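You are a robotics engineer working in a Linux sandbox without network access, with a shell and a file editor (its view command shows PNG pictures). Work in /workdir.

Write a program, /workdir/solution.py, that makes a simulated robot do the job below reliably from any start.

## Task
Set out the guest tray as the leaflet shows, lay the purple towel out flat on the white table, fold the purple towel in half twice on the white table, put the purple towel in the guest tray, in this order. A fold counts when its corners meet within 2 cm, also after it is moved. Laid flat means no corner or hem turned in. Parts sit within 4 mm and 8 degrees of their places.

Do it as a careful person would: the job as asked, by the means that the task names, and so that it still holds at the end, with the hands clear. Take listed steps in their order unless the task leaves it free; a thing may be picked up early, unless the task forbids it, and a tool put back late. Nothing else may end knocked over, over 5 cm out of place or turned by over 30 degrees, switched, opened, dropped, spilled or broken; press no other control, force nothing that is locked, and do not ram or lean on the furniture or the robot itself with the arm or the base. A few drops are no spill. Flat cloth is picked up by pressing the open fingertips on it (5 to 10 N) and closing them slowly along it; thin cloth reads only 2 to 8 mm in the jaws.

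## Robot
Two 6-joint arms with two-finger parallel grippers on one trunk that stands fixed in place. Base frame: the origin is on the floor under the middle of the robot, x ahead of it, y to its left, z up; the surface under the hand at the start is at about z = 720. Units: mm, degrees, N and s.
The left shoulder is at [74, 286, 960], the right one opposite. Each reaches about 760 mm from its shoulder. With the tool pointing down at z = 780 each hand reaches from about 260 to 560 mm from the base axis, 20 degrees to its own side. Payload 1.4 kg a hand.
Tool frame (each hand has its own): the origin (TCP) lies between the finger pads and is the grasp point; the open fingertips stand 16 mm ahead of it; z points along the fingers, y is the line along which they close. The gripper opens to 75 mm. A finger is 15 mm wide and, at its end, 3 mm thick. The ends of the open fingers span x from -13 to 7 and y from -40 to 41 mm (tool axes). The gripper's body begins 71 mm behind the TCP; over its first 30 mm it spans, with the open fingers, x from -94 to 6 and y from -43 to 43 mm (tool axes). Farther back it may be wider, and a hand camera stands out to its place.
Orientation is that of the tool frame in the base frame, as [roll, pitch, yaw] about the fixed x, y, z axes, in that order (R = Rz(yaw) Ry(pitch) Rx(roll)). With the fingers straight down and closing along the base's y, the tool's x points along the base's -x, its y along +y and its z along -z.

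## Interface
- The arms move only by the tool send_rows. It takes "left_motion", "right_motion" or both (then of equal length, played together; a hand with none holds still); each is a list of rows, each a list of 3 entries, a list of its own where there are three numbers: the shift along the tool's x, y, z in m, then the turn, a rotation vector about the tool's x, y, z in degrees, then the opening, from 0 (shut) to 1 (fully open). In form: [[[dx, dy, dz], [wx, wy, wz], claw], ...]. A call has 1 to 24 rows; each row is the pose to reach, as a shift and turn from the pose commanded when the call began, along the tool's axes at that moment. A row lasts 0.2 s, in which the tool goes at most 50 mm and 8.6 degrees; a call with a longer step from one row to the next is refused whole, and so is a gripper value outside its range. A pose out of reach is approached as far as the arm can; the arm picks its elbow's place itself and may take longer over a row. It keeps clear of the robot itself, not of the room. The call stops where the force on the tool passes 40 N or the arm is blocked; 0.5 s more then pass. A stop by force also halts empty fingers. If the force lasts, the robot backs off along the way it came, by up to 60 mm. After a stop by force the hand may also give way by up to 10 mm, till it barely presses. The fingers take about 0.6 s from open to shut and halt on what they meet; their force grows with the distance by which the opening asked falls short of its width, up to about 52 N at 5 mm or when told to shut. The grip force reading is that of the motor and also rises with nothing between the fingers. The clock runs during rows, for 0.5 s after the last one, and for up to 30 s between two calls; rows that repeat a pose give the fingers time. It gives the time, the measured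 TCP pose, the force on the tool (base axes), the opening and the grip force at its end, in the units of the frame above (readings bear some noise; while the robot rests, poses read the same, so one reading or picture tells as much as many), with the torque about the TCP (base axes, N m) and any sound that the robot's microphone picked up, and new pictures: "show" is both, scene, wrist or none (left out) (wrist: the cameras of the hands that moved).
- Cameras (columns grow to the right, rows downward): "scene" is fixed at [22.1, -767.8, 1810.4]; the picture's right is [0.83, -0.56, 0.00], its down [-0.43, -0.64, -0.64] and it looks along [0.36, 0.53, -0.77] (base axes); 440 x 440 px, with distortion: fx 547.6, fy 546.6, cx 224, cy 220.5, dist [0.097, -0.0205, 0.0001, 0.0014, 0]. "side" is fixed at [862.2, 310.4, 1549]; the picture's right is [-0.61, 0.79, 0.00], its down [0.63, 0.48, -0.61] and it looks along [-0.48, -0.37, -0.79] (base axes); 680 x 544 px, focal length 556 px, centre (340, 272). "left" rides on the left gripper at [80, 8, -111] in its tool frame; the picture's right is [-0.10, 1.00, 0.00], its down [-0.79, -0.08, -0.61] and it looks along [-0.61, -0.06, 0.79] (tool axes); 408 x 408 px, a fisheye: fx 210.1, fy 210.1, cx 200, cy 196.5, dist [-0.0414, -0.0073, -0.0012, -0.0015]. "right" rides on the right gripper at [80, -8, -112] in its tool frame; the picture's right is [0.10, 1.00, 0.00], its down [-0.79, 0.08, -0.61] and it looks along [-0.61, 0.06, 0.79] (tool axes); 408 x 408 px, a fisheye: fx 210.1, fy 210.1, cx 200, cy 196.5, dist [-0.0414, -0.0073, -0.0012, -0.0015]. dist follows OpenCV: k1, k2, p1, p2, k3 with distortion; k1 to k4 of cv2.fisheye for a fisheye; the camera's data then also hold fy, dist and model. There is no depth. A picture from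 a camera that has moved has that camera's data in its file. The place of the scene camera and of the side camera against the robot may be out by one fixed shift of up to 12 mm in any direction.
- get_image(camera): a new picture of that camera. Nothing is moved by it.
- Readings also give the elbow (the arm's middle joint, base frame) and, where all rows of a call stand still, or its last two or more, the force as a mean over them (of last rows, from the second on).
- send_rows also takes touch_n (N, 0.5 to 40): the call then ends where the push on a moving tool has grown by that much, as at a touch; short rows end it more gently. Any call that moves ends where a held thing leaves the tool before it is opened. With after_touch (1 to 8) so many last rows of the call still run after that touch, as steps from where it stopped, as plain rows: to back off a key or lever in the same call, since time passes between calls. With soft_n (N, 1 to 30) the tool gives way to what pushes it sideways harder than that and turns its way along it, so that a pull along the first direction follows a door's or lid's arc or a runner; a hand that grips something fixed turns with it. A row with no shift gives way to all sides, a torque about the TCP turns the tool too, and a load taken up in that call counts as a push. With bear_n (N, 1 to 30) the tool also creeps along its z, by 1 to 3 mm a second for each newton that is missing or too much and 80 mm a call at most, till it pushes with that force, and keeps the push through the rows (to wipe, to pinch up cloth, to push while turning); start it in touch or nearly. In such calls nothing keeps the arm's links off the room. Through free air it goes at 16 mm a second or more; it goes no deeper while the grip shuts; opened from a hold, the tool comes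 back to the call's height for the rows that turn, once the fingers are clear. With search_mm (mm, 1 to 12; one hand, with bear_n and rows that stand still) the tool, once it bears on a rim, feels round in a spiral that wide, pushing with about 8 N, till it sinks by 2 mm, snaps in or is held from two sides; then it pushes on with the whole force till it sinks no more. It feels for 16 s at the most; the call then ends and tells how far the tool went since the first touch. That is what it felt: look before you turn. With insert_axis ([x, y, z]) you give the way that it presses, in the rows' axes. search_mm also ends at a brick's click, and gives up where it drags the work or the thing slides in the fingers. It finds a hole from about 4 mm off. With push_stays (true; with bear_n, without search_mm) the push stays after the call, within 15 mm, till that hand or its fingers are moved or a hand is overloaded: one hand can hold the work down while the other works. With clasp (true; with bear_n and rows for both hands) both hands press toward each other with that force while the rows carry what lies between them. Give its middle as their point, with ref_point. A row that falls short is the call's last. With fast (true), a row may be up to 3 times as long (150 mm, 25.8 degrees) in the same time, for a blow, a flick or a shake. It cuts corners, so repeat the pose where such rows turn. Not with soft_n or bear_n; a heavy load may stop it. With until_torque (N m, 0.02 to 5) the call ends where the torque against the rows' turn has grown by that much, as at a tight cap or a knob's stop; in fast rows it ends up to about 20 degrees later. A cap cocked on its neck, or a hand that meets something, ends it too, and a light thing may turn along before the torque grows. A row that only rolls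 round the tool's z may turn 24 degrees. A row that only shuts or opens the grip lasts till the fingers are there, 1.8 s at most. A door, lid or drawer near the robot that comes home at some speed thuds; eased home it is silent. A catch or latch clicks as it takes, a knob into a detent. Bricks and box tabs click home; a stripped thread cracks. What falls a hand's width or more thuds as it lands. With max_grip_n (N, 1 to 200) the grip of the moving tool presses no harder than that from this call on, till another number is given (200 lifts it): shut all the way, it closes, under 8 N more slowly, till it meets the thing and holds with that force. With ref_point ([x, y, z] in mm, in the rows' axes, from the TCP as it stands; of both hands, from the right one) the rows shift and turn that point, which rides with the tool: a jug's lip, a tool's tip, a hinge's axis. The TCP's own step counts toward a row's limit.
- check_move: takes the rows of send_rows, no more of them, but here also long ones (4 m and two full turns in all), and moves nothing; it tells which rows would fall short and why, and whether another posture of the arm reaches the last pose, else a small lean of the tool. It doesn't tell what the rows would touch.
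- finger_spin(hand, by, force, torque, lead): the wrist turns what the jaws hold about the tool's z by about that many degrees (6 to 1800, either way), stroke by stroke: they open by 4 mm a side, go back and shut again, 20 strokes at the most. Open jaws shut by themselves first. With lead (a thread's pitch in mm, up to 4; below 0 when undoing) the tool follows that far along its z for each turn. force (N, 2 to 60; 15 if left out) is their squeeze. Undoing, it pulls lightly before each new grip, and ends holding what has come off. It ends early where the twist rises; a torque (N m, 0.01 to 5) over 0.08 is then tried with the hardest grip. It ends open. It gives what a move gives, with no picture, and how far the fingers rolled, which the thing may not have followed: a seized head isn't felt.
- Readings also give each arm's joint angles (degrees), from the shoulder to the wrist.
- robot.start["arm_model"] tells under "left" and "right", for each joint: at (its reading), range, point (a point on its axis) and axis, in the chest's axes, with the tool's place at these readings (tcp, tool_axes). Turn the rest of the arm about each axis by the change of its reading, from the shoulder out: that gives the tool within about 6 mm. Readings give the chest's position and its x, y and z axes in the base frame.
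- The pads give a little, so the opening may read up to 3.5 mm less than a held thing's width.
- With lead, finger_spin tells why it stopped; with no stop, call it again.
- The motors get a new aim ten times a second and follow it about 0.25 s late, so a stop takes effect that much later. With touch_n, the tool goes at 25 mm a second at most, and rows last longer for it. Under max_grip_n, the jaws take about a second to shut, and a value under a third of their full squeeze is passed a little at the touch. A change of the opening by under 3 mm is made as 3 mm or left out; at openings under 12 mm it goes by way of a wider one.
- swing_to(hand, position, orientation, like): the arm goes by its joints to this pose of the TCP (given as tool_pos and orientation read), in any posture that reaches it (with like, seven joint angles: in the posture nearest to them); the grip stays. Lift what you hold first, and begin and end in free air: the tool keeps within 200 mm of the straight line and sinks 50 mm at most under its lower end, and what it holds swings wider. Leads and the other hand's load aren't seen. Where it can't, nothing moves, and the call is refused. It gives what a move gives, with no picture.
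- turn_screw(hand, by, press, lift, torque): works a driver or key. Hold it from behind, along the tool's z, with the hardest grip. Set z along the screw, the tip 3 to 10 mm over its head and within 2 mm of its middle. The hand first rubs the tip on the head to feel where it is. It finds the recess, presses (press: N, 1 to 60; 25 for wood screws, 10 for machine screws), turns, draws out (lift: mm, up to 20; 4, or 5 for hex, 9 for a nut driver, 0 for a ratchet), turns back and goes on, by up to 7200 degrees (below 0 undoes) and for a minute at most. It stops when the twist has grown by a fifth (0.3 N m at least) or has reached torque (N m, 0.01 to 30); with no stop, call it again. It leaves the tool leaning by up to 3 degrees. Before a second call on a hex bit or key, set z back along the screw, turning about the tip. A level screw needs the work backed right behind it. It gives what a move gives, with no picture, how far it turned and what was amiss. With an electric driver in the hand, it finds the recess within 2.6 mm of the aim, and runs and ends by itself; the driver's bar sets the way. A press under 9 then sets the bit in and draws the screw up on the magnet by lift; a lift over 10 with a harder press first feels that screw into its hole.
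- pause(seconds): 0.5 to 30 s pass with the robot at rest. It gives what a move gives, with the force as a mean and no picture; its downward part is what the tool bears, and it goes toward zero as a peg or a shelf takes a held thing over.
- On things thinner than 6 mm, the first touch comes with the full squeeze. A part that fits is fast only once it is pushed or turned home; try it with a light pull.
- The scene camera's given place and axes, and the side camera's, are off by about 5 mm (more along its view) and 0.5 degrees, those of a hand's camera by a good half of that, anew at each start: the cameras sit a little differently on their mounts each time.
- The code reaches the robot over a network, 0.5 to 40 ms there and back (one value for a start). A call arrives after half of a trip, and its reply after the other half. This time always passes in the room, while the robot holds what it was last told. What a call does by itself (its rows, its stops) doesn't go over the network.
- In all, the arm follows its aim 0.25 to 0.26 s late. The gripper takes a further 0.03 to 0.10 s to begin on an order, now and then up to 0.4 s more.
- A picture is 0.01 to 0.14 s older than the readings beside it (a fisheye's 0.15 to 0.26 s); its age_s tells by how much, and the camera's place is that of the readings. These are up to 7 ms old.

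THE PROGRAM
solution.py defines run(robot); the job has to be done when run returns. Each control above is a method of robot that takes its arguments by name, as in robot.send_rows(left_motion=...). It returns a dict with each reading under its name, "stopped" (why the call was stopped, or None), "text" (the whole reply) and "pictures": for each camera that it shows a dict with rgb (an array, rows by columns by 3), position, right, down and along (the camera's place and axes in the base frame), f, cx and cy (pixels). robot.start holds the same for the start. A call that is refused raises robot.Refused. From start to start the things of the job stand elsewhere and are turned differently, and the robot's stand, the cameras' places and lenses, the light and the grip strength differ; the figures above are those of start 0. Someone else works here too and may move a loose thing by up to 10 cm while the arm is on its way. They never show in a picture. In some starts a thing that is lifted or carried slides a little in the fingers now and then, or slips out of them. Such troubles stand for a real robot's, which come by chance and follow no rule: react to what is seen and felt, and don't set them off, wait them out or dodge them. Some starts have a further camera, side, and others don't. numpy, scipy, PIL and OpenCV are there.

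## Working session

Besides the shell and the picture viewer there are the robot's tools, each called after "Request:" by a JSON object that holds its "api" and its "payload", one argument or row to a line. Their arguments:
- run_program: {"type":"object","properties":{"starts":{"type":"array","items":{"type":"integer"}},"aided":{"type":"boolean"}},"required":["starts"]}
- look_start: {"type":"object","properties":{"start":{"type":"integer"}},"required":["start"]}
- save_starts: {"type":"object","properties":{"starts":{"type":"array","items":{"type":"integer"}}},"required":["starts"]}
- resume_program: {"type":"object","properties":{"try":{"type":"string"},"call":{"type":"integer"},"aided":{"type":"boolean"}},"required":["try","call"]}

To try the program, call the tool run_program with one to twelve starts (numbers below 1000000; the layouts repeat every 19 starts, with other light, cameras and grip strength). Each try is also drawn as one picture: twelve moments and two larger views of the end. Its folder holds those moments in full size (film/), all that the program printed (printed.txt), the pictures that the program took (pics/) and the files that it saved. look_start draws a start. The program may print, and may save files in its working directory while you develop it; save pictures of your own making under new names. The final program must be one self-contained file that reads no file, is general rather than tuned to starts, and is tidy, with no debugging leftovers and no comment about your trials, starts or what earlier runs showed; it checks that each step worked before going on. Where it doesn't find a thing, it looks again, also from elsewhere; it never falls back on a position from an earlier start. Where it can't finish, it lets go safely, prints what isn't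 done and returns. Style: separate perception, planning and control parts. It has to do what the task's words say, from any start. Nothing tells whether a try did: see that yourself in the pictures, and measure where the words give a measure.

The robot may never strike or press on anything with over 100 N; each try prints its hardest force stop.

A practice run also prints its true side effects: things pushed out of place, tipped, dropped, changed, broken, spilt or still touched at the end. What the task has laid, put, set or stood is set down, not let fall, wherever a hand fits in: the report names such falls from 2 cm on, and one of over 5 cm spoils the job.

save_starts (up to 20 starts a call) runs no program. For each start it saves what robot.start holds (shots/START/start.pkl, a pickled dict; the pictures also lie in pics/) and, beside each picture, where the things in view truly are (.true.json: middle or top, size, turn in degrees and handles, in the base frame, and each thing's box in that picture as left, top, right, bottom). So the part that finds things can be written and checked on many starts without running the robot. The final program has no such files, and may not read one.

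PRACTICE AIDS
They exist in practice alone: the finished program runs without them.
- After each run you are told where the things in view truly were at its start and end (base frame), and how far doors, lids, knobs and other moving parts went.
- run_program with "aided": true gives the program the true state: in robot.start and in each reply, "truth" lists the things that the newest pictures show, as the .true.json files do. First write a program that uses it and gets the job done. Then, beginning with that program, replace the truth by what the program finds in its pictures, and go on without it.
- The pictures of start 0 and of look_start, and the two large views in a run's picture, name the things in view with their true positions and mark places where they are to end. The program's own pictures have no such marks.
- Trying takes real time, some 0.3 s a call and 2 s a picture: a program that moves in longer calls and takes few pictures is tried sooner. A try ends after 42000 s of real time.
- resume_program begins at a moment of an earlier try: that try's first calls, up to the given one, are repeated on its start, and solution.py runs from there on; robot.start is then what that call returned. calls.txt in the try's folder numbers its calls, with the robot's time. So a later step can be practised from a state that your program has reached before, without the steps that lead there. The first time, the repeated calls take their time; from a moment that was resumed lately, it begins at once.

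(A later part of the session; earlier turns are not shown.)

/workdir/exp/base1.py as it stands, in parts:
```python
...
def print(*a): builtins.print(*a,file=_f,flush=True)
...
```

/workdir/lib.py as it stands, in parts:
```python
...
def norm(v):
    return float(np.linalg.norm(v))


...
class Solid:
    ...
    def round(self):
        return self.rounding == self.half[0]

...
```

Request:
{"api": "run_program", "payload": {
  "starts": [38,40,41,42,43,44,45,46,47,48,51,54],
  "aided": true
}}

```text
start 38: the program ran to its end; ended at 189 s after 134 calls; force stops 0; side effects: none; picture: runs/033_start38/film.png
truly, at the start (base frame, mm): small shampoo bottle middle [465.0, -385.0, 770.0], turned -83.0 degrees; small conditioner bottle middle [530.0, -315.0, 770.0], turned -84.0 degrees; small body wash bottle middle [530.0, -385.0, 770.0], turned -97.0 degrees; small lotion bottle middle [465.0, -315.0, 770.0], turned -97.0 degrees; china soap dish middle [375.0, -323.0, 736.0], turned -88.0 degrees; guest soap middle [290.0, -395.0, 739.0], turned -92.0 degrees; cotton pad jar middle [387.0, -403.0, 756.0], turned -90.0 degrees; wooden jar lid middle [278.0, -320.0, 737.0], turned -88.0 degrees; purple towel middle [584.0, 277.0, 733.0], its own corners [[713.0, 147.0, 727.0], [669.0, 414.0, 723.0], [427.0, 391.0, 725.0], [495.0, 143.0, 723.0]], 53% lying open; white table top [615.0, -260.0, 720.0], turned -90.0 degrees; guest tray top [405.0, -55.0, 734.0], turned -90.0 degrees; green work board middle [395.0, -190.0, 724.0], turned -90.0 degrees; bamboo guest tray middle [405.0, -112.0, 741.0], turned -90.0 degrees
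truly, at the end (base frame, mm): small shampoo bottle middle [465.0, -385.0, 770.0], turned -83.0 degrees; small conditioner bottle middle [530.0, -315.0, 770.0], turned -84.0 degrees; small body wash bottle middle [530.0, -385.0, 770.0], turned -97.0 degrees; small lotion bottle middle [465.0, -315.0, 770.0], turned -97.0 degrees; china soap dish middle [375.0, -323.0, 736.0], turned -88.0 degrees; guest soap middle [290.0, -395.0, 739.0], turned -92.0 degrees; cotton pad jar middle [387.0, -403.0, 756.0], turned -90.0 degrees; wooden jar lid middle [278.0, -320.0, 737.0], turned -88.0 degrees; purple towel middle [405.0, -48.0, 747.0], its own corners [[299.0, -104.0, 767.0], [319.0, -89.0, 736.0], [317.0, -120.0, 748.0], [314.0, -113.0, 758.0]], 26% lying open; white table top [615.0, -260.0, 720.0], turned -90.0 degrees; guest tray top [405.0, -55.0, 734.0], turned -90.0 degrees; bamboo guest tray middle [405.0, -112.0, 741.0], turned -90.0 degrees; green work board middle [395.0, -190.0, 724.0], turned -90.0 degrees; guest tray leaflet middle [755.0, -262.0, 853.0], turned -97.0 degrees

start 40: the program ran to its end; ended at 212 s after 152 calls; force stops 0; side effects: none; picture: runs/033_start40/film.png
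truly, at the start (base frame, mm): small shampoo bottle middle [415.0, -435.0, 770.0], turned -83.0 degrees; small conditioner bottle middle [488.0, -356.0, 770.0], turned -94.0 degrees; small body wash bottle middle [480.0, -435.0, 770.0], turned -97.0 degrees; small lotion bottle middle [415.0, -365.0, 770.0], turned -97.0 degrees; china soap dish middle [325.0, -373.0, 736.0], turned -88.0 degrees; guest soap middle [240.0, -445.0, 739.0], turned -92.0 degrees; cotton pad jar middle [354.0, -460.0, 756.0], turned -68.0 degrees; wooden jar lid middle [228.0, -370.0, 737.0], turned -88.0 degrees; purple towel middle [569.0, 234.0, 733.0], its own corners [[618.0, 57.0, 727.0], [711.0, 312.0, 723.0], [489.0, 411.0, 725.0], [426.0, 160.0, 723.0]], 54% lying open; white table top [565.0, -310.0, 720.0], turned -90.0 degrees; guest tray top [355.0, -105.0, 734.0], turned -90.0 degrees; bamboo guest tray middle [355.0, -162.0, 741.0], turned -90.0 degrees; green work board middle [345.0, -240.0, 724.0], turned -90.0 degrees
truly, at the end (base frame, mm): small shampoo bottle middle [415.0, -435.0, 770.0], turned -83.0 degrees; small conditioner bottle middle [488.0, -356.0, 770.0], turned -94.0 degrees; small body wash bottle middle [480.0, -435.0, 770.0], turned -97.0 degrees; small lotion bottle middle [415.0, -365.0, 770.0], turned -97.0 degrees; china soap dish middle [325.0, -373.0, 736.0], turned -88.0 degrees; guest soap middle [240.0, -445.0, 739.0], turned -92.0 degrees; cotton pad jar middle [354.0, -460.0, 756.0], turned -68.0 degrees; wooden jar lid middle [228.0, -370.0, 737.0], turned -88.0 degrees; purple towel middle [352.0, -95.0, 753.0], its own corners [[276.0, -171.0, 759.0], [263.0, -156.0, 737.0], [275.0, -176.0, 739.0], [271.0, -165.0, 748.0]],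 23% lying open; white table top [565.0, -310.0, 720.0], turned -90.0 degrees; guest tray top [355.0, -105.0, 734.0], turned -90.0 degrees; bamboo guest tray middle [355.0, -162.0, 741.0], turned -90.0 degrees; green work board middle [345.0, -240.0, 724.0], turned -90.0 degrees; guest tray leaflet middle [666.0, -341.0, 853.0], turned -91.0 degrees

start 41: the program ran to its end; ended at 258 s after 186 calls; force stops 0; side effects: none; picture: runs/033_start41/film.png
truly, at the start (base frame, mm): small shampoo bottle middle [415.0, -535.0, 770.0], turned -83.0 degrees; small conditioner bottle middle [472.0, -473.0, 770.0], turned -117.0 degrees; small body wash bottle middle [494.0, -548.0, 770.0], turned 58.0 degrees; small lotion bottle middle [415.0, -465.0, 770.0], turned -97.0 degrees; china soap dish middle [325.0, -473.0, 736.0], turned -88.0 degrees; guest soap middle [240.0, -545.0, 739.0], turned -92.0 degrees; cotton pad jar middle [308.0, -548.0, 756.0], turned 90.0 degrees; wooden jar lid middle [228.0, -470.0, 737.0], turned -88.0 degrees; purple towel middle [564.0, 101.0, 733.0], its own corners [[630.0, -70.0, 727.0], [698.0, 193.0, 723.0], [467.0, 269.0, 725.0], [429.0, 14.0, 723.0]], 54% lying open; white table top [565.0, -410.0, 720.0], turned -90.0 degrees; guest tray top [355.0, -205.0, 734.0], turned -90.0 degrees; bamboo guest tray middle [355.0, -262.0, 741.0], turned -90.0 degrees; green work board middle [345.0, -340.0, 724.0], turned -90.0 degrees
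truly, at the end (base frame, mm): small shampoo bottle middle [415.0, -535.0, 770.0], turned -83.0 degrees; small conditioner bottle middle [472.0, -473.0, 770.0], turned -117.0 degrees; small body wash bottle middle [494.0, -548.0, 770.0], turned 58.0 degrees; small lotion bottle middle [415.0, -465.0, 770.0], turned -97.0 degrees; china soap dish middle [325.0, -473.0, 736.0], turned -88.0 degrees; guest soap middle [240.0, -545.0, 739.0], turned -92.0 degrees; cotton pad jar middle [308.0, -548.0, 756.0], turned 90.0 degrees; wooden jar lid middle [228.0, -470.0, 737.0], turned -88.0 degrees; purple towel middle [342.0, -212.0, 750.0], its own corners [[239.0, -265.0, 754.0], [229.0, -223.0, 762.0], [230.0, -255.0, 739.0], [254.0, -264.0, 747.0]], 26% lying open; white table top [565.0, -410.0, 720.0], turned -90.0 degrees; guest tray top [355.0, -205.0, 734.0], turned -90.0 degrees; bamboo guest tray middle [355.0, -262.0, 741.0], turned -90.0 degrees; green work board middle [345.0, -340.0, 724.0], turned -90.0 degrees; guest tray leaflet middle [680.0, -424.0, 853.0], turned -94.0 degrees

start 42: the program ran to its end; ended at 243 s after 175 calls; force stops 0; side effects: none; picture: runs/033_start42/film.png
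truly, at the start (base frame, mm): small shampoo bottle middle [416.0, -413.0, 770.0], turned -79.0 degrees; small conditioner bottle middle [493.0, -369.0, 770.0], turned -118.0 degrees; small body wash bottle middle [480.0, -435.0, 770.0], turned -97.0 degrees; small lotion bottle middle [415.0, -365.0, 770.0], turned -97.0 degrees; china soap dish middle [325.0, -373.0, 736.0], turned -88.0 degrees; guest soap middle [240.0, -445.0, 739.0], turned -92.0 degrees; cotton pad jar middle [337.0, -453.0, 756.0], turned -90.0 degrees; wooden jar lid middle [228.0, -370.0, 737.0], turned -88.0 degrees; purple towel middle [539.0, 226.0, 733.0], its own corners [[567.0, 45.0, 727.0], [689.0, 288.0, 723.0], [479.0, 411.0, 725.0], [389.0, 170.0, 723.0]], 54% lying open; white table top [565.0, -310.0, 720.0], turned -90.0 degrees; guest tray top [355.0, -105.0, 734.0], turned -90.0 degrees; green work board middle [345.0, -240.0, 724.0], turned -90.0 degrees; bamboo guest tray middle [355.0, -162.0, 741.0], turned -90.0 degrees; guest tray leaflet middle [692.0, -210.0, 853.0], turned -85.0 degrees
truly, at the end (base frame, mm): small shampoo bottle middle [416.0, -413.0, 770.0], turned -79.0 degrees; small conditioner bottle middle [493.0, -369.0, 770.0], turned -118.0 degrees; small body wash bottle middle [480.0, -435.0, 770.0], turned -97.0 degrees; small lotion bottle middle [415.0, -365.0, 770.0], turned -97.0 degrees; china soap dish middle [325.0, -373.0, 736.0], turned -88.0 degrees; guest soap middle [240.0, -445.0, 739.0], turned -92.0 degrees; cotton pad jar middle [337.0, -453.0, 756.0], turned -90.0 degrees; wooden jar lid middle [228.0, -370.0, 737.0], turned -88.0 degrees; purple towel middle [332.0, -116.0, 749.0], its own corners [[241.0, -176.0, 757.0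], [230.0, -132.0, 753.0], [230.0, -164.0, 737.0], [231.0, -176.0, 738.0]], 25% lying open; white table top [565.0, -310.0, 720.0], turned -90.0 degrees; guest tray top [355.0, -105.0, 734.0], turned -90.0 degrees; bamboo guest tray middle [355.0, -162.0, 741.0], turned -90.0 degrees; green work board middle [345.0, -240.0, 724.0], turned -90.0 degrees; guest tray leaflet middle [692.0, -210.0, 853.0], turned -85.0 degrees

start 43: the program ran to its end; ended at 204 s after 145 calls; force stops 0; side effects: none; picture: runs/033_start43/film.png
truly, at the start (base frame, mm): small shampoo bottle middle [412.0, -472.0, 770.0], turned -106.0 degrees; small conditioner bottle middle [480.0, -415.0, 770.0], turned -84.0 degrees; small body wash bottle middle [480.0, -485.0, 770.0], turned -97.0 degrees; small lotion bottle middle [415.0, -415.0, 770.0], turned -97.0 degrees; china soap dish middle [325.0, -423.0, 736.0], turned -88.0 degrees; guest soap middle [240.0, -495.0, 739.0], turned -92.0 degrees; cotton pad jar middle [337.0, -503.0, 756.0], turned -90.0 degrees; wooden jar lid middle [228.0, -420.0, 737.0], turned -88.0 degrees; purple towel middle [529.0, 171.0, 733.0], its own corners [[549.0, -11.0, 727.0], [681.0, 226.0, 723.0], [477.0, 358.0, 725.0], [376.0, 121.0, 723.0]], 54% lying open; white table top [565.0, -360.0, 720.0], turned -90.0 degrees; guest tray top [355.0, -155.0, 734.0], turned -90.0 degrees; green work board middle [345.0, -290.0, 724.0], turned -90.0 degrees; bamboo guest tray middle [355.0, -212.0, 741.0], turned -90.0 degrees; guest tray leaflet middle [673.0, -268.0, 853.0], turned -99.0 degrees
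truly, at the end (base frame, mm): small shampoo bottle middle [412.0, -472.0, 770.0], turned -106.0 degrees; small conditioner bottle middle [480.0, -415.0, 770.0], turned -84.0 degrees; small body wash bottle middle [480.0, -485.0, 770.0], turned -97.0 degrees; small lotion bottle middle [415.0, -415.0, 770.0], turned -97.0 degrees; china soap dish middle [325.0, -423.0, 736.0], turned -88.0 degrees; guest soap middle [240.0, -495.0, 739.0], turned -92.0 degrees; cotton pad jar middle [337.0, -503.0, 756.0], turned -90.0 degrees; wooden jar lid middle [228.0, -420.0, 737.0], turned -88.0 degrees; purple towel middle [358.0, -143.0, 747.0], its own corners [[259.0, -199.0, 757.0], [247.0, -191.0, 737.0], [264.0, -209.0, 742.0], [261.0, -198.0, 750.0]], 26% lying open; white table top [565.0, -360.0, 720.0], turned -90.0 degrees; guest tray top [355.0, -155.0, 734.0], turned -90.0 degrees; bamboo guest tray middle [355.0, -212.0, 741.0], turned -90.0 degrees; green work board middle [345.0, -290.0, 724.0], turned -90.0 degrees; guest tray leaflet middle [673.0, -268.0, 853.0], turned -99.0 degrees

start 44: the program ran to its end; ended at 196 s after 141 calls; force stops 0; side effects: none; picture: runs/033_start44/film.png
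truly, at the start (base frame, mm): small shampoo bottle middle [419.0, -410.0, 770.0], turned 89.0 degrees; small conditioner bottle middle [480.0, -365.0, 770.0], turned -84.0 degrees; small body wash bottle middle [480.0, -435.0, 770.0], turned -97.0 degrees; small lotion bottle middle [415.0, -365.0, 770.0], turned -97.0 degrees; china soap dish middle [325.0, -373.0, 736.0], turned -88.0 degrees; guest soap middle [240.0, -445.0, 739.0], turned -92.0 degrees; cotton pad jar middle [352.0, -469.0, 756.0], turned -22.0 degrees; wooden jar lid middle [228.0, -370.0, 737.0], turned -88.0 degrees; purple towel middle [524.0, 222.0, 733.0], its own corners [[579.0, 47.0, 727.0], [663.0, 305.0, 723.0], [438.0, 396.0, 725.0], [384.0, 144.0, 723.0]], 54% lying open; white table top [565.0, -310.0, 720.0], turned -90.0 degrees; guest tray top [355.0, -105.0, 734.0], turned -90.0 degrees; bamboo guest tray middle [355.0, -162.0, 741.0], turned -90.0 degrees; green work board middle [345.0, -240.0, 724.0], turned -90.0 degrees
truly, at the end (base frame, mm): small shampoo bottle middle [419.0, -410.0, 770.0], turned 89.0 degrees; small conditioner bottle middle [480.0, -365.0, 770.0], turned -84.0 degrees; small body wash bottle middle [480.0, -435.0, 770.0], turned -97.0 degrees; small lotion bottle middle [415.0, -365.0, 770.0], turned -97.0 degrees; china soap dish middle [325.0, -373.0, 736.0], turned -88.0 degrees; guest soap middle [240.0, -445.0, 739.0], turned -92.0 degrees; cotton pad jar middle [352.0, -469.0, 756.0], turned -22.0 degrees; wooden jar lid middle [228.0, -370.0, 737.0], turned -88.0 degrees; purple towel middle [351.0, -102.0, 752.0], its own corners [[275.0, -178.0, 757.0], [255.0, -156.0, 737.0], [266.0, -176.0, 741.0], [267.0, -169.0, 748.0]],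 22% lying open; white table top [565.0, -310.0, 720.0], turned -90.0 degrees; guest tray top [355.0, -105.0, 734.0], turned -90.0 degrees; bamboo guest tray middle [355.0, -162.0, 741.0], turned -90.0 degrees; green work board middle [345.0, -240.0, 724.0], turned -90.0 degrees; guest tray leaflet middle [678.0, -303.0, 853.0], turned -97.0 degrees

start 45: the program ran to its end; ended at 92 s after 69 calls; force stops 0; side effects: none; picture: runs/033_start45/film.png
truly, at the start (base frame, mm): small shampoo bottle middle [402.0, -365.0, 770.0], turned -173.0 degrees; small conditioner bottle middle [480.0, -265.0, 770.0], turned -84.0 degrees; small body wash bottle middle [480.0, -335.0, 770.0], turned -97.0 degrees; small lotion bottle middle [415.0, -265.0, 770.0], turned -97.0 degrees; china soap dish middle [325.0, -273.0, 736.0], turned -88.0 degrees; guest soap middle [240.0, -345.0, 739.0], turned -92.0 degrees; cotton pad jar middle [337.0, -353.0, 756.0], turned -90.0 degrees; wooden jar lid middle [228.0, -270.0, 737.0], turned -88.0 degrees; purple towel middle [464.0, 329.0, 733.0], its own corners [[498.0, 149.0, 727.0], [612.0, 396.0, 723.0], [398.0, 512.0, 725.0], [316.0, 268.0, 723.0]], 54% lying open; white table top [565.0, -210.0, 720.0], turned -90.0 degrees; guest tray top [355.0, -5.0, 734.0], turned -90.0 degrees; bamboo guest tray middle [355.0, -62.0, 741.0], turned -90.0 degrees; green work board middle [345.0, -140.0, 724.0], turned -90.0 degrees; guest tray leaflet middle [671.0, -221.0, 853.0], turned -104.0 degrees
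truly, at the end (base frame, mm): small shampoo bottle middle [402.0, -365.0, 770.0], turned -173.0 degrees; small conditioner bottle middle [480.0, -265.0, 770.0], turned -84.0 degrees; small body wash bottle middle [480.0, -335.0, 770.0], turned -97.0 degrees; small lotion bottle middle [415.0, -265.0, 770.0], turned -97.0 degrees; china soap dish middle [325.0, -273.0, 736.0], turned -88.0 degrees; guest soap middle [240.0, -345.0, 739.0], turned -92.0 degrees; cotton pad jar middle [337.0, -353.0, 756.0], turned -90.0 degrees; wooden jar lid middle [228.0, -270.0, 737.0], turned -88.0 degrees; purple towel middle [409.0, 301.0, 727.0], its own corners [[513.0, 161.0, 726.0], [503.0, 433.0, 723.0], [508.0, 430.0, 727.0], [519.0, 190.0, 737.0]], 51% lying open; white table top [565.0, -210.0, 720.0], turned -90.0 degrees; guest tray top [355.0, -5.0, 734.0], turned -90.0 degrees; bamboo guest tray middle [355.0, -62.0, 741.0], turned -90.0 degrees; green work board middle [345.0, -140.0, 724.0], turned -90.0 degrees
failed, see out.txt

start 46: the program ran to its end; ended at 224 s after 164 calls; force stops 0; side effects: none; picture: runs/033_start46/film.png
truly, at the start (base frame, mm): small shampoo bottle middle [415.0, -435.0, 770.0], turned -83.0 degrees; small conditioner bottle middle [480.0, -365.0, 770.0], turned -84.0 degrees; small body wash bottle middle [480.0, -435.0, 770.0], turned -97.0 degrees; small lotion bottle middle [415.0, -365.0, 770.0], turned -97.0 degrees; china soap dish middle [325.0, -373.0, 736.0], turned -88.0 degrees; guest soap middle [266.0, -464.0, 739.0], turned 86.0 degrees; cotton pad jar middle [337.0, -453.0, 756.0], turned -90.0 degrees; wooden jar lid middle [228.0, -370.0, 737.0], turned -88.0 degrees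; purple towel middle [510.0, 218.0, 733.0], its own corners [[566.0, 43.0, 727.0], [649.0, 301.0, 723.0], [423.0, 392.0, 725.0], [370.0, 139.0, 723.0]], 54% lying open; white table top [565.0, -310.0, 720.0], turned -90.0 degrees; guest tray top [355.0, -105.0, 734.0], turned -90.0 degrees; bamboo guest tray middle [355.0, -162.0, 741.0], turned -90.0 degrees; green work board middle [345.0, -240.0, 724.0], turned -90.0 degrees; guest tray leaflet middle [675.0, -307.0, 853.0], turned -103.0 degrees
truly, at the end (base frame, mm): small shampoo bottle middle [415.0, -435.0, 770.0], turned -83.0 degrees; small conditioner bottle middle [480.0, -365.0, 770.0], turned -84.0 degrees; small body wash bottle middle [480.0, -435.0, 770.0], turned -97.0 degrees; small lotion bottle middle [415.0, -365.0, 770.0], turned -97.0 degrees; china soap dish middle [325.0, -373.0, 736.0], turned -88.0 degrees; guest soap middle [266.0, -464.0, 739.0], turned 86.0 degrees; cotton pad jar middle [337.0, -453.0, 756.0], turned -90.0 degrees; wooden jar lid middle [228.0, -370.0, 737.0], turned -88.0 degrees; purple towel middle [330.0, -118.0, 747.0], its own corners [[237.0, -192.0, 753.0], [230.0, -142.0, 754.0], [233.0, -178.0, 737.0], [233.0, -186.0, 740.0]], 26% lying open; white table top [565.0, -310.0, 720.0], turned -90.0 degrees; guest tray top [355.0, -105.0, 734.0], turned -90.0 degrees; bamboo guest tray middle [355.0, -162.0, 741.0], turned -90.0 degrees; green work board middle [345.0, -240.0, 724.0], turned -90.0 degrees; guest tray leaflet middle [675.0, -307.0, 853.0], turned -103.0 degrees

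start 47: the program ran to its end; ended at 218 s after 154 calls; force stops 0; side effects: none; picture: runs/033_start47/film.png
truly, at the start (base frame, mm): small shampoo bottle middle [515.0, -335.0, 770.0], turned -83.0 degrees; small conditioner bottle middle [580.0, -265.0, 770.0], turned -84.0 degrees; small body wash bottle middle [580.0, -335.0, 770.0], turned -97.0 degrees; small lotion bottle middle [515.0, -265.0, 770.0], turned -97.0 degrees; china soap dish middle [425.0, -273.0, 736.0], turned -88.0 degrees; guest soap middle [367.0, -366.0, 739.0], turned 102.0 degrees; cotton pad jar middle [437.0, -353.0, 756.0], turned -90.0 degrees; wooden jar lid middle [328.0, -270.0, 737.0], turned -88.0 degrees; purple towel middle [586.0, 359.0, 733.0], its own corners [[662.0, 192.0, 727.0], [714.0, 458.0, 723.0], [479.0, 522.0, 725.0], [456.0, 265.0, 723.0]], 54% lying open; white table top [665.0, -210.0, 720.0], turned -90.0 degrees; guest tray top [455.0, -5.0, 734.0], turned -90.0 degrees; bamboo guest tray middle [455.0, -62.0, 741.0], turned -90.0 degrees; green work board middle [445.0, -140.0, 724.0], turned -90.0 degrees
truly, at the end (base frame, mm): small shampoo bottle middle [515.0, -335.0, 770.0], turned -83.0 degrees; small conditioner bottle middle [580.0, -265.0, 770.0], turned -84.0 degrees; small body wash bottle middle [580.0, -335.0, 770.0], turned -97.0 degrees; small lotion bottle middle [515.0, -265.0, 770.0], turned -97.0 degrees; china soap dish middle [425.0, -273.0, 736.0], turned -88.0 degrees; guest soap middle [367.0, -366.0, 739.0], turned 102.0 degrees; cotton pad jar middle [437.0, -353.0, 756.0], turned -90.0 degrees; wooden jar lid middle [328.0, -270.0, 737.0], turned -88.0 degrees; purple towel middle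 [453.0, -6.0, 751.0], its own corners [[373.0, -74.0, 761.0], [363.0, -67.0, 737.0], [364.0, -82.0, 744.0], [376.0, -83.0, 748.0]], 24% lying open; white table top [665.0, -210.0, 720.0], turned -90.0 degrees; guest tray top [455.0, -5.0, 734.0], turned -90.0 degrees; bamboo guest tray middle [455.0, -62.0, 741.0], turned -90.0 degrees; green work board middle [445.0, -140.0, 724.0], turned -90.0 degrees; guest tray leaflet middle [742.0, -105.0, 853.0], turned -89.0 degrees

start 48: the program ran to its end; ended at 221 s after 162 calls; force stops 0; side effects: none; picture: runs/033_start48/film.png
truly, at the start (base frame, mm): small shampoo bottle middle [421.0, -505.0, 770.0], turned -33.0 degrees; small conditioner bottle middle [480.0, -415.0, 770.0], turned -84.0 degrees; small body wash bottle middle [480.0, -485.0, 770.0], turned -97.0 degrees; small lotion bottle middle [415.0, -415.0, 770.0], turned -97.0 degrees; china soap dish middle [325.0, -423.0, 736.0], turned -88.0 degrees; guest soap middle [240.0, -495.0, 739.0], turned -92.0 degrees; cotton pad jar middle [337.0, -503.0, 756.0], turned -90.0 degrees; wooden jar lid middle [228.0, -420.0, 737.0], turned -88.0 degrees; purple towel middle [490.0, 188.0, 733.0], its own corners [[517.0, 7.0, 727.0], [640.0, 249.0, 723.0], [431.0, 374.0, 725.0], [340.0, 132.0, 723.0]], 54% lying open; white table top [565.0, -360.0, 720.0], turned -90.0 degrees; guest tray top [355.0, -155.0, 734.0], turned -90.0 degrees; green work board middle [345.0, -290.0, 724.0], turned -90.0 degrees; bamboo guest tray middle [355.0, -212.0, 741.0], turned -90.0 degrees; guest tray leaflet middle [639.0, -300.0, 853.0], turned -88.0 degrees
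truly, at the end (base frame, mm): small shampoo bottle middle [421.0, -505.0, 770.0], turned -33.0 degrees; small conditioner bottle middle [480.0, -415.0, 770.0], turned -84.0 degrees; small body wash bottle middle [480.0, -485.0, 770.0], turned -97.0 degrees; small lotion bottle middle [415.0, -415.0, 770.0], turned -97.0 degrees; china soap dish middle [325.0, -423.0, 736.0], turned -88.0 degrees; guest soap middle [240.0, -495.0, 739.0], turned -92.0 degrees; cotton pad jar middle [337.0, -503.0, 756.0], turned -90.0 degrees; wooden jar lid middle [228.0, -420.0, 737.0], turned -88.0 degrees; purple towel middle [335.0, -183.0, 750.0], its own corners [[232.0, -237.0, 777.0], [249.0, -243.0, 755.0], [253.0, -257.0, 768.0], [238.0, -248.0, 773.0]], 26% lying open; white table top [565.0, -360.0, 720.0], turned -90.0 degrees; guest tray top [355.0, -155.0, 734.0], turned -90.0 degrees; bamboo guest tray middle [355.0, -212.0, 741.0], turned -90.0 degrees; green work board middle [345.0, -290.0, 724.0], turned -90.0 degrees; guest tray leaflet middle [639.0, -300.0, 853.0], turned -88.0 degrees

start 51: the program ran to its end; ended at 199 s after 145 calls; force stops 0; side effects: none; picture: runs/033_start51/film.png
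truly, at the start (base frame, mm): small shampoo bottle middle [415.0, -435.0, 770.0], turned -83.0 degrees; small conditioner bottle middle [480.0, -365.0, 770.0], turned -84.0 degrees; small body wash bottle middle [486.0, -448.0, 770.0], turned 113.0 degrees; small lotion bottle middle [415.0, -365.0, 770.0], turned -97.0 degrees; china soap dish middle [325.0, -373.0, 736.0], turned -88.0 degrees; guest soap middle [240.0, -445.0, 739.0], turned -92.0 degrees; cotton pad jar middle [337.0, -453.0, 756.0], turned -90.0 degrees; wooden jar lid middle [228.0, -370.0, 737.0], turned -88.0 degrees; purple towel middle [470.0, 229.0, 733.0], its own corners [[501.0, 48.0, 727.0], [619.0, 293.0, 723.0], [407.0, 413.0, 725.0], [321.0, 170.0, 723.0]], 54% lying open; white table top [565.0, -310.0, 720.0], turned -90.0 degrees; guest tray top [355.0, -105.0, 734.0], turned -90.0 degrees; bamboo guest tray middle [355.0, -162.0, 741.0], turned -90.0 degrees; green work board middle [345.0, -240.0, 724.0], turned -90.0 degrees
truly, at the end (base frame, mm): small shampoo bottle middle [415.0, -435.0, 770.0], turned -83.0 degrees; small conditioner bottle middle [480.0, -365.0, 770.0], turned -84.0 degrees; small body wash bottle middle [486.0, -448.0, 770.0], turned 113.0 degrees; small lotion bottle middle [415.0, -365.0, 770.0], turned -97.0 degrees; china soap dish middle [325.0, -373.0, 736.0], turned -88.0 degrees; guest soap middle [240.0, -445.0, 739.0], turned -92.0 degrees; cotton pad jar middle [337.0, -453.0, 756.0], turned -90.0 degrees; wooden jar lid middle [228.0, -370.0, 737.0], turned -88.0 degrees; purple towel middle [351.0, -97.0, 747.0], its own corners [[254.0, -162.0, 758.0], [240.0, -141.0, 737.0], [253.0, -156.0, 741.0], [251.0, -163.0, 747.0]],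 27% lying open; white table top [565.0, -310.0, 720.0], turned -90.0 degrees; guest tray top [355.0, -105.0, 734.0], turned -90.0 degrees; bamboo guest tray middle [355.0, -162.0, 741.0], turned -90.0 degrees; green work board middle [345.0, -240.0, 724.0], turned -90.0 degrees; guest tray leaflet middle [685.0, -329.0, 853.0], turned -79.0 degrees

start 54: the program ran to its end; ended at 224 s after 163 calls; force stops 0; side effects: none; picture: runs/033_start54/film.png
truly, at the start (base frame, mm): small shampoo bottle middle [415.0, -335.0, 770.0], turned -83.0 degrees; small conditioner bottle middle [494.0, -282.0, 770.0], turned -4.0 degrees; small body wash bottle middle [480.0, -335.0, 770.0], turned -97.0 degrees; small lotion bottle middle [415.0, -265.0, 770.0], turned -97.0 degrees; china soap dish middle [325.0, -273.0, 736.0], turned -88.0 degrees; guest soap middle [240.0, -345.0, 739.0], turned -92.0 degrees; cotton pad jar middle [337.0, -353.0, 756.0], turned -90.0 degrees; wooden jar lid middle [228.0, -270.0, 737.0], turned -88.0 degrees; purple towel middle [537.0, 313.0, 733.0], its own corners [[638.0, 160.0, 727.0], [647.0, 431.0, 723.0], [405.0, 456.0, 725.0], [424.0, 199.0, 723.0]], 55% lying open; white table top [565.0, -210.0, 720.0], turned -90.0 degrees; guest tray top [355.0, -5.0, 734.0], turned -90.0 degrees; bamboo guest tray middle [355.0, -62.0, 741.0], turned -90.0 degrees; green work board middle [345.0, -140.0, 724.0], turned -90.0 degrees
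truly, at the end (base frame, mm): small shampoo bottle middle [415.0, -335.0, 770.0], turned -83.0 degrees; small conditioner bottle middle [494.0, -282.0, 770.0], turned -4.0 degrees; small body wash bottle middle [480.0, -335.0, 770.0], turned -97.0 degrees; small lotion bottle middle [415.0, -265.0, 770.0], turned -97.0 degrees; china soap dish middle [325.0, -273.0, 736.0], turned -88.0 degrees; guest soap middle [240.0, -345.0, 739.0], turned -92.0 degrees; cotton pad jar middle [337.0, -353.0, 756.0], turned -90.0 degrees; wooden jar lid middle [228.0, -270.0, 737.0], turned -88.0 degrees; purple towel middle [306.0, -14.0, 756.0], its own corners [[246.0, -91.0, 769.0], [205.0, 34.0, 731.0], [240.0, 8.0, 742.0], [262.0, -96.0, 767.0]], 26% lying open; white table top [565.0, -210.0, 720.0], turned -90.0 degrees; guest tray top [355.0, -5.0, 734.0], turned -90.0 degrees; bamboo guest tray middle [355.0, -62.0, 741.0], turned -90.0 degrees; green work board middle [345.0, -140.0, 724.0], turned -90.0 degrees; guest tray leaflet middle [700.0, -156.0, 853.0], turned -93.0 degrees
```

```bash
cd /workdir; python t45.py 033 FOLD2,END; cat > t91.py <<'E'
import sys,re,glob,numpy as np
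def f(D): return str(np.round(D).astype(int).tolist()).replace(' ','').replace('],[','|').replace('[[','[').replace(']]',']')
R=[]
for fn in sorted(glob.glob(f'runs/{sys.argv[1]}_start*/out.txt')):
    T=open(fn).read();o=[re.search(r'variant \(-1, (.*?)\) yb',T)[1].replace(' ',''),fn.split('start')[1][:-8].rjust(2)]
    for m in re.finditer(r' (held|over|mid|down) (\[.*?\]) (\S+) .*TRUE (\[\[.*?\]\])',T):
        C=np.array(eval(m[4]),float)[[1,0]]-eval(m[2]);tag=m[1]
        v=C[:,0] if tag=='held' else -C[:,1];r=np.linalg.norm(C,axis=1)
        o.append(f'{tag[0]} {v[0]:.0f},{v[1]-v[0]:+.0f}/{r[0]:.0f},{r[1]-r[0]:+.0f}'.ljust(18))
    R.append(' '.join(o))
print('c1 v, c0-c1 v / c1 r, c0-c1 r');print(*sorted(R),sep='\n')
E
python t91.py 033
```

```text
(u hemward, v outward, z) bottom to top
(-1,18,-22,28,28,0,190,215) 41 w4.0/4.0 1:[7,-14,5|-6,40,11] w8.8/8.4,5.0,8.8 F[7,-13,5|-13,-29,12|0,-3,14]=32 w12.6,10.4,14.6 E[-1,32,-23|-25,41,-15|-10,42,-8]=48
(-1,18,-22,28,28,0,190,215) 45 _for <run_path>.Trouble: the right hand can't reach [515. 205. 870.]
(-1,18,-22,28,28,0,190,215) 48 w3.9/3.1 1:[4,-1,5|-17,33,22] w6.0/6.0 F[4,0,5|6,-23,10|10,-5,28]=24 w14.6,13.5,12.5 E[-4,14,13|11,5,18|17,-6,22]=29
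(-1,28,0,28,14,0,170,200) 42 w9.0/3.1 1:[3,2,5|3,23,12] w6.2/4.3,11.8 F[2,5,5|-9,12,12|-13,-1,30]=16 w12.9,12.9,13.7 E[0,32,-16|-1,44,-15|-11,44,4]=45
(-1,28,0,28,14,0,170,200) 46 w7.1/3.1 1:[6,-2,4|-2,20,12] w8.0/7.1 F[5,3,5|5,-1,11|1,4,24]=6 w14.1,12.8,12.4 E[-3,36,-17|-3,44,-14|-7,50,-1]=50
(-1,28,0,28,14,0,170,200) 54 w4.1/5.1 1:[6,1,4|3,28,11] w6.1/7.8 F[6,5,5|10,10,11|14,4,22]=15 w13.3,12.9,8.5 E[-35,26,11|-57,130,36|-41,125,38]=142
(-1,30,0,0,0,60,163,190) 38 w3.9/7.0 1:[8,-5,6|2,35,11] w6.6/8.6 F[4,1,5|-2,-5,16|-1,-5,24]=8 w16.0 E[2,31,12|5,24,22|20,15,31]=31
(-1,30,0,0,0,60,163,190) 43 w7.4/2.8 1:[0,-2,6|0,27,14] w7.4/9.9 F[-1,3,5|-3,-5,11|-5,0,27]=8 w17.1 E[-17,18,5|-14,7,13|-12,8,20]=25
(-1,30,0,0,0,60,163,190) 51 w7.7/6.8 1:[6,-8,5|4,21,14] w7.9/7.9 F[4,-4,4|6,1,11|3,1,24]=6 w15.8 E[-13,15,4|-11,22,10|-14,21,21]=25
(-1,30,22,0,-12,0,163,190) 40 w6.7/2.9 1:[3,-3,4|-3,23,14] w7.4/8.3 F[4,1,5|3,-1,11|2,2,27]=4 w17.0 E[-12,20,2|-8,9,11|-14,15,22]=23
(-1,30,22,0,-12,0,163,190) 44 w4.0/2.8 1:[6,-5,5|3,29,11] w7.0/6.6 F[5,1,5|6,-3,11|1,5,24]=9 w15.9 E[-11,20,4|-12,13,11|-20,22,20]=30
(-1,30,22,0,-12,0,163,190) 47 w6.3/7.3 1:[6,2,12|7,24,9] w6.6/8.2 F[6,4,9|-8,16,10|-13,9,27]=20 w13.9,15.2 E[-1,15,7|-13,16,11|-10,7,24]=21
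c1 v, c0-c1 v / c1 r, c0-c1 r
18,-22,28,28,0,190,215 41 h 56,-5/165,-7     o -12,+65/198,-29  m -36,+58/186,-25  m -11,+62/172,-16  m 32,+53/168,-13   d 30,+42/169,-0   
18,-22,28,28,0,190,215 45
18,-22,28,28,0,190,215 48 h 80,-7/173,+6     o 46,+24/203,-15   m 40,+23/180,-3    m 75,+31/148,+16   m 105,+23/156,+26  d 103,-5/173,+13  
28,0,28,14,0,170,200 42 h 52,+0/146,-11    o -24,+50/176,-27  m -34,+55/156,-7   m -15,+63/138,+5   m 21,+49/144,-14   d 16,+43/154,-6   
28,0,28,14,0,170,200 46 h 66,+7/153,+0     o -27,+53/181,-23  m -40,+58/181,-23  m -25,+73/145,+11  m 19,+55/150,-10   d 27,+51/154,+7   
28,0,28,14,0,170,200 54 h 74,+1/147,+12    o -70,+125/213,-36 m -80,+133/193,-35 m -76,+135/162,-54 m -60,+131/159,-40 d -48,+126/186,-28
30,0,0,0,60,163,190 38 h 49,-5/123,-2     o 39,+17/150,-20   m 41,+15/150,-20   m 39,+28/117,+4    m 43,+15/92,+21    d 35,+15/108,+19  
30,0,0,0,60,163,190 43 h 46,+2/119,-6     o 49,+16/149,-30   m 52,+20/148,-29   m 55,+15/121,-2    m 60,+10/117,-5    d 48,+7/126,-11   
30,0,0,0,60,163,190 51 h 46,+1/122,-1     o 36,+25/148,-20   m 35,+24/148,-21   m 32,+40/121,-3    m 43,+24/119,-2    d 34,+22/132,-5   
30,22,0,-12,0,163,190 40 h 38,+3/111,+0     o 38,+19/137,-22   m 38,+20/138,-23   m 39,+19/114,+2    m 41,+15/116,-2    d 37,+15/120,-0   
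30,22,0,-12,0,163,190 44 h 50,+7/115,-1     o 44,+23/143,-23   m 44,+26/144,-23   m 40,+28/138,-18   m 42,+22/123,-9    d 38,+21/126,-11  
30,22,0,-12,0,163,190 47 h 45,+4/123,-9     o 45,+17/141,-24   m 46,+17/142,-24   m 47,+14/135,-17   m 53,+8/122,-11    d 48,+8/128,-8    
```

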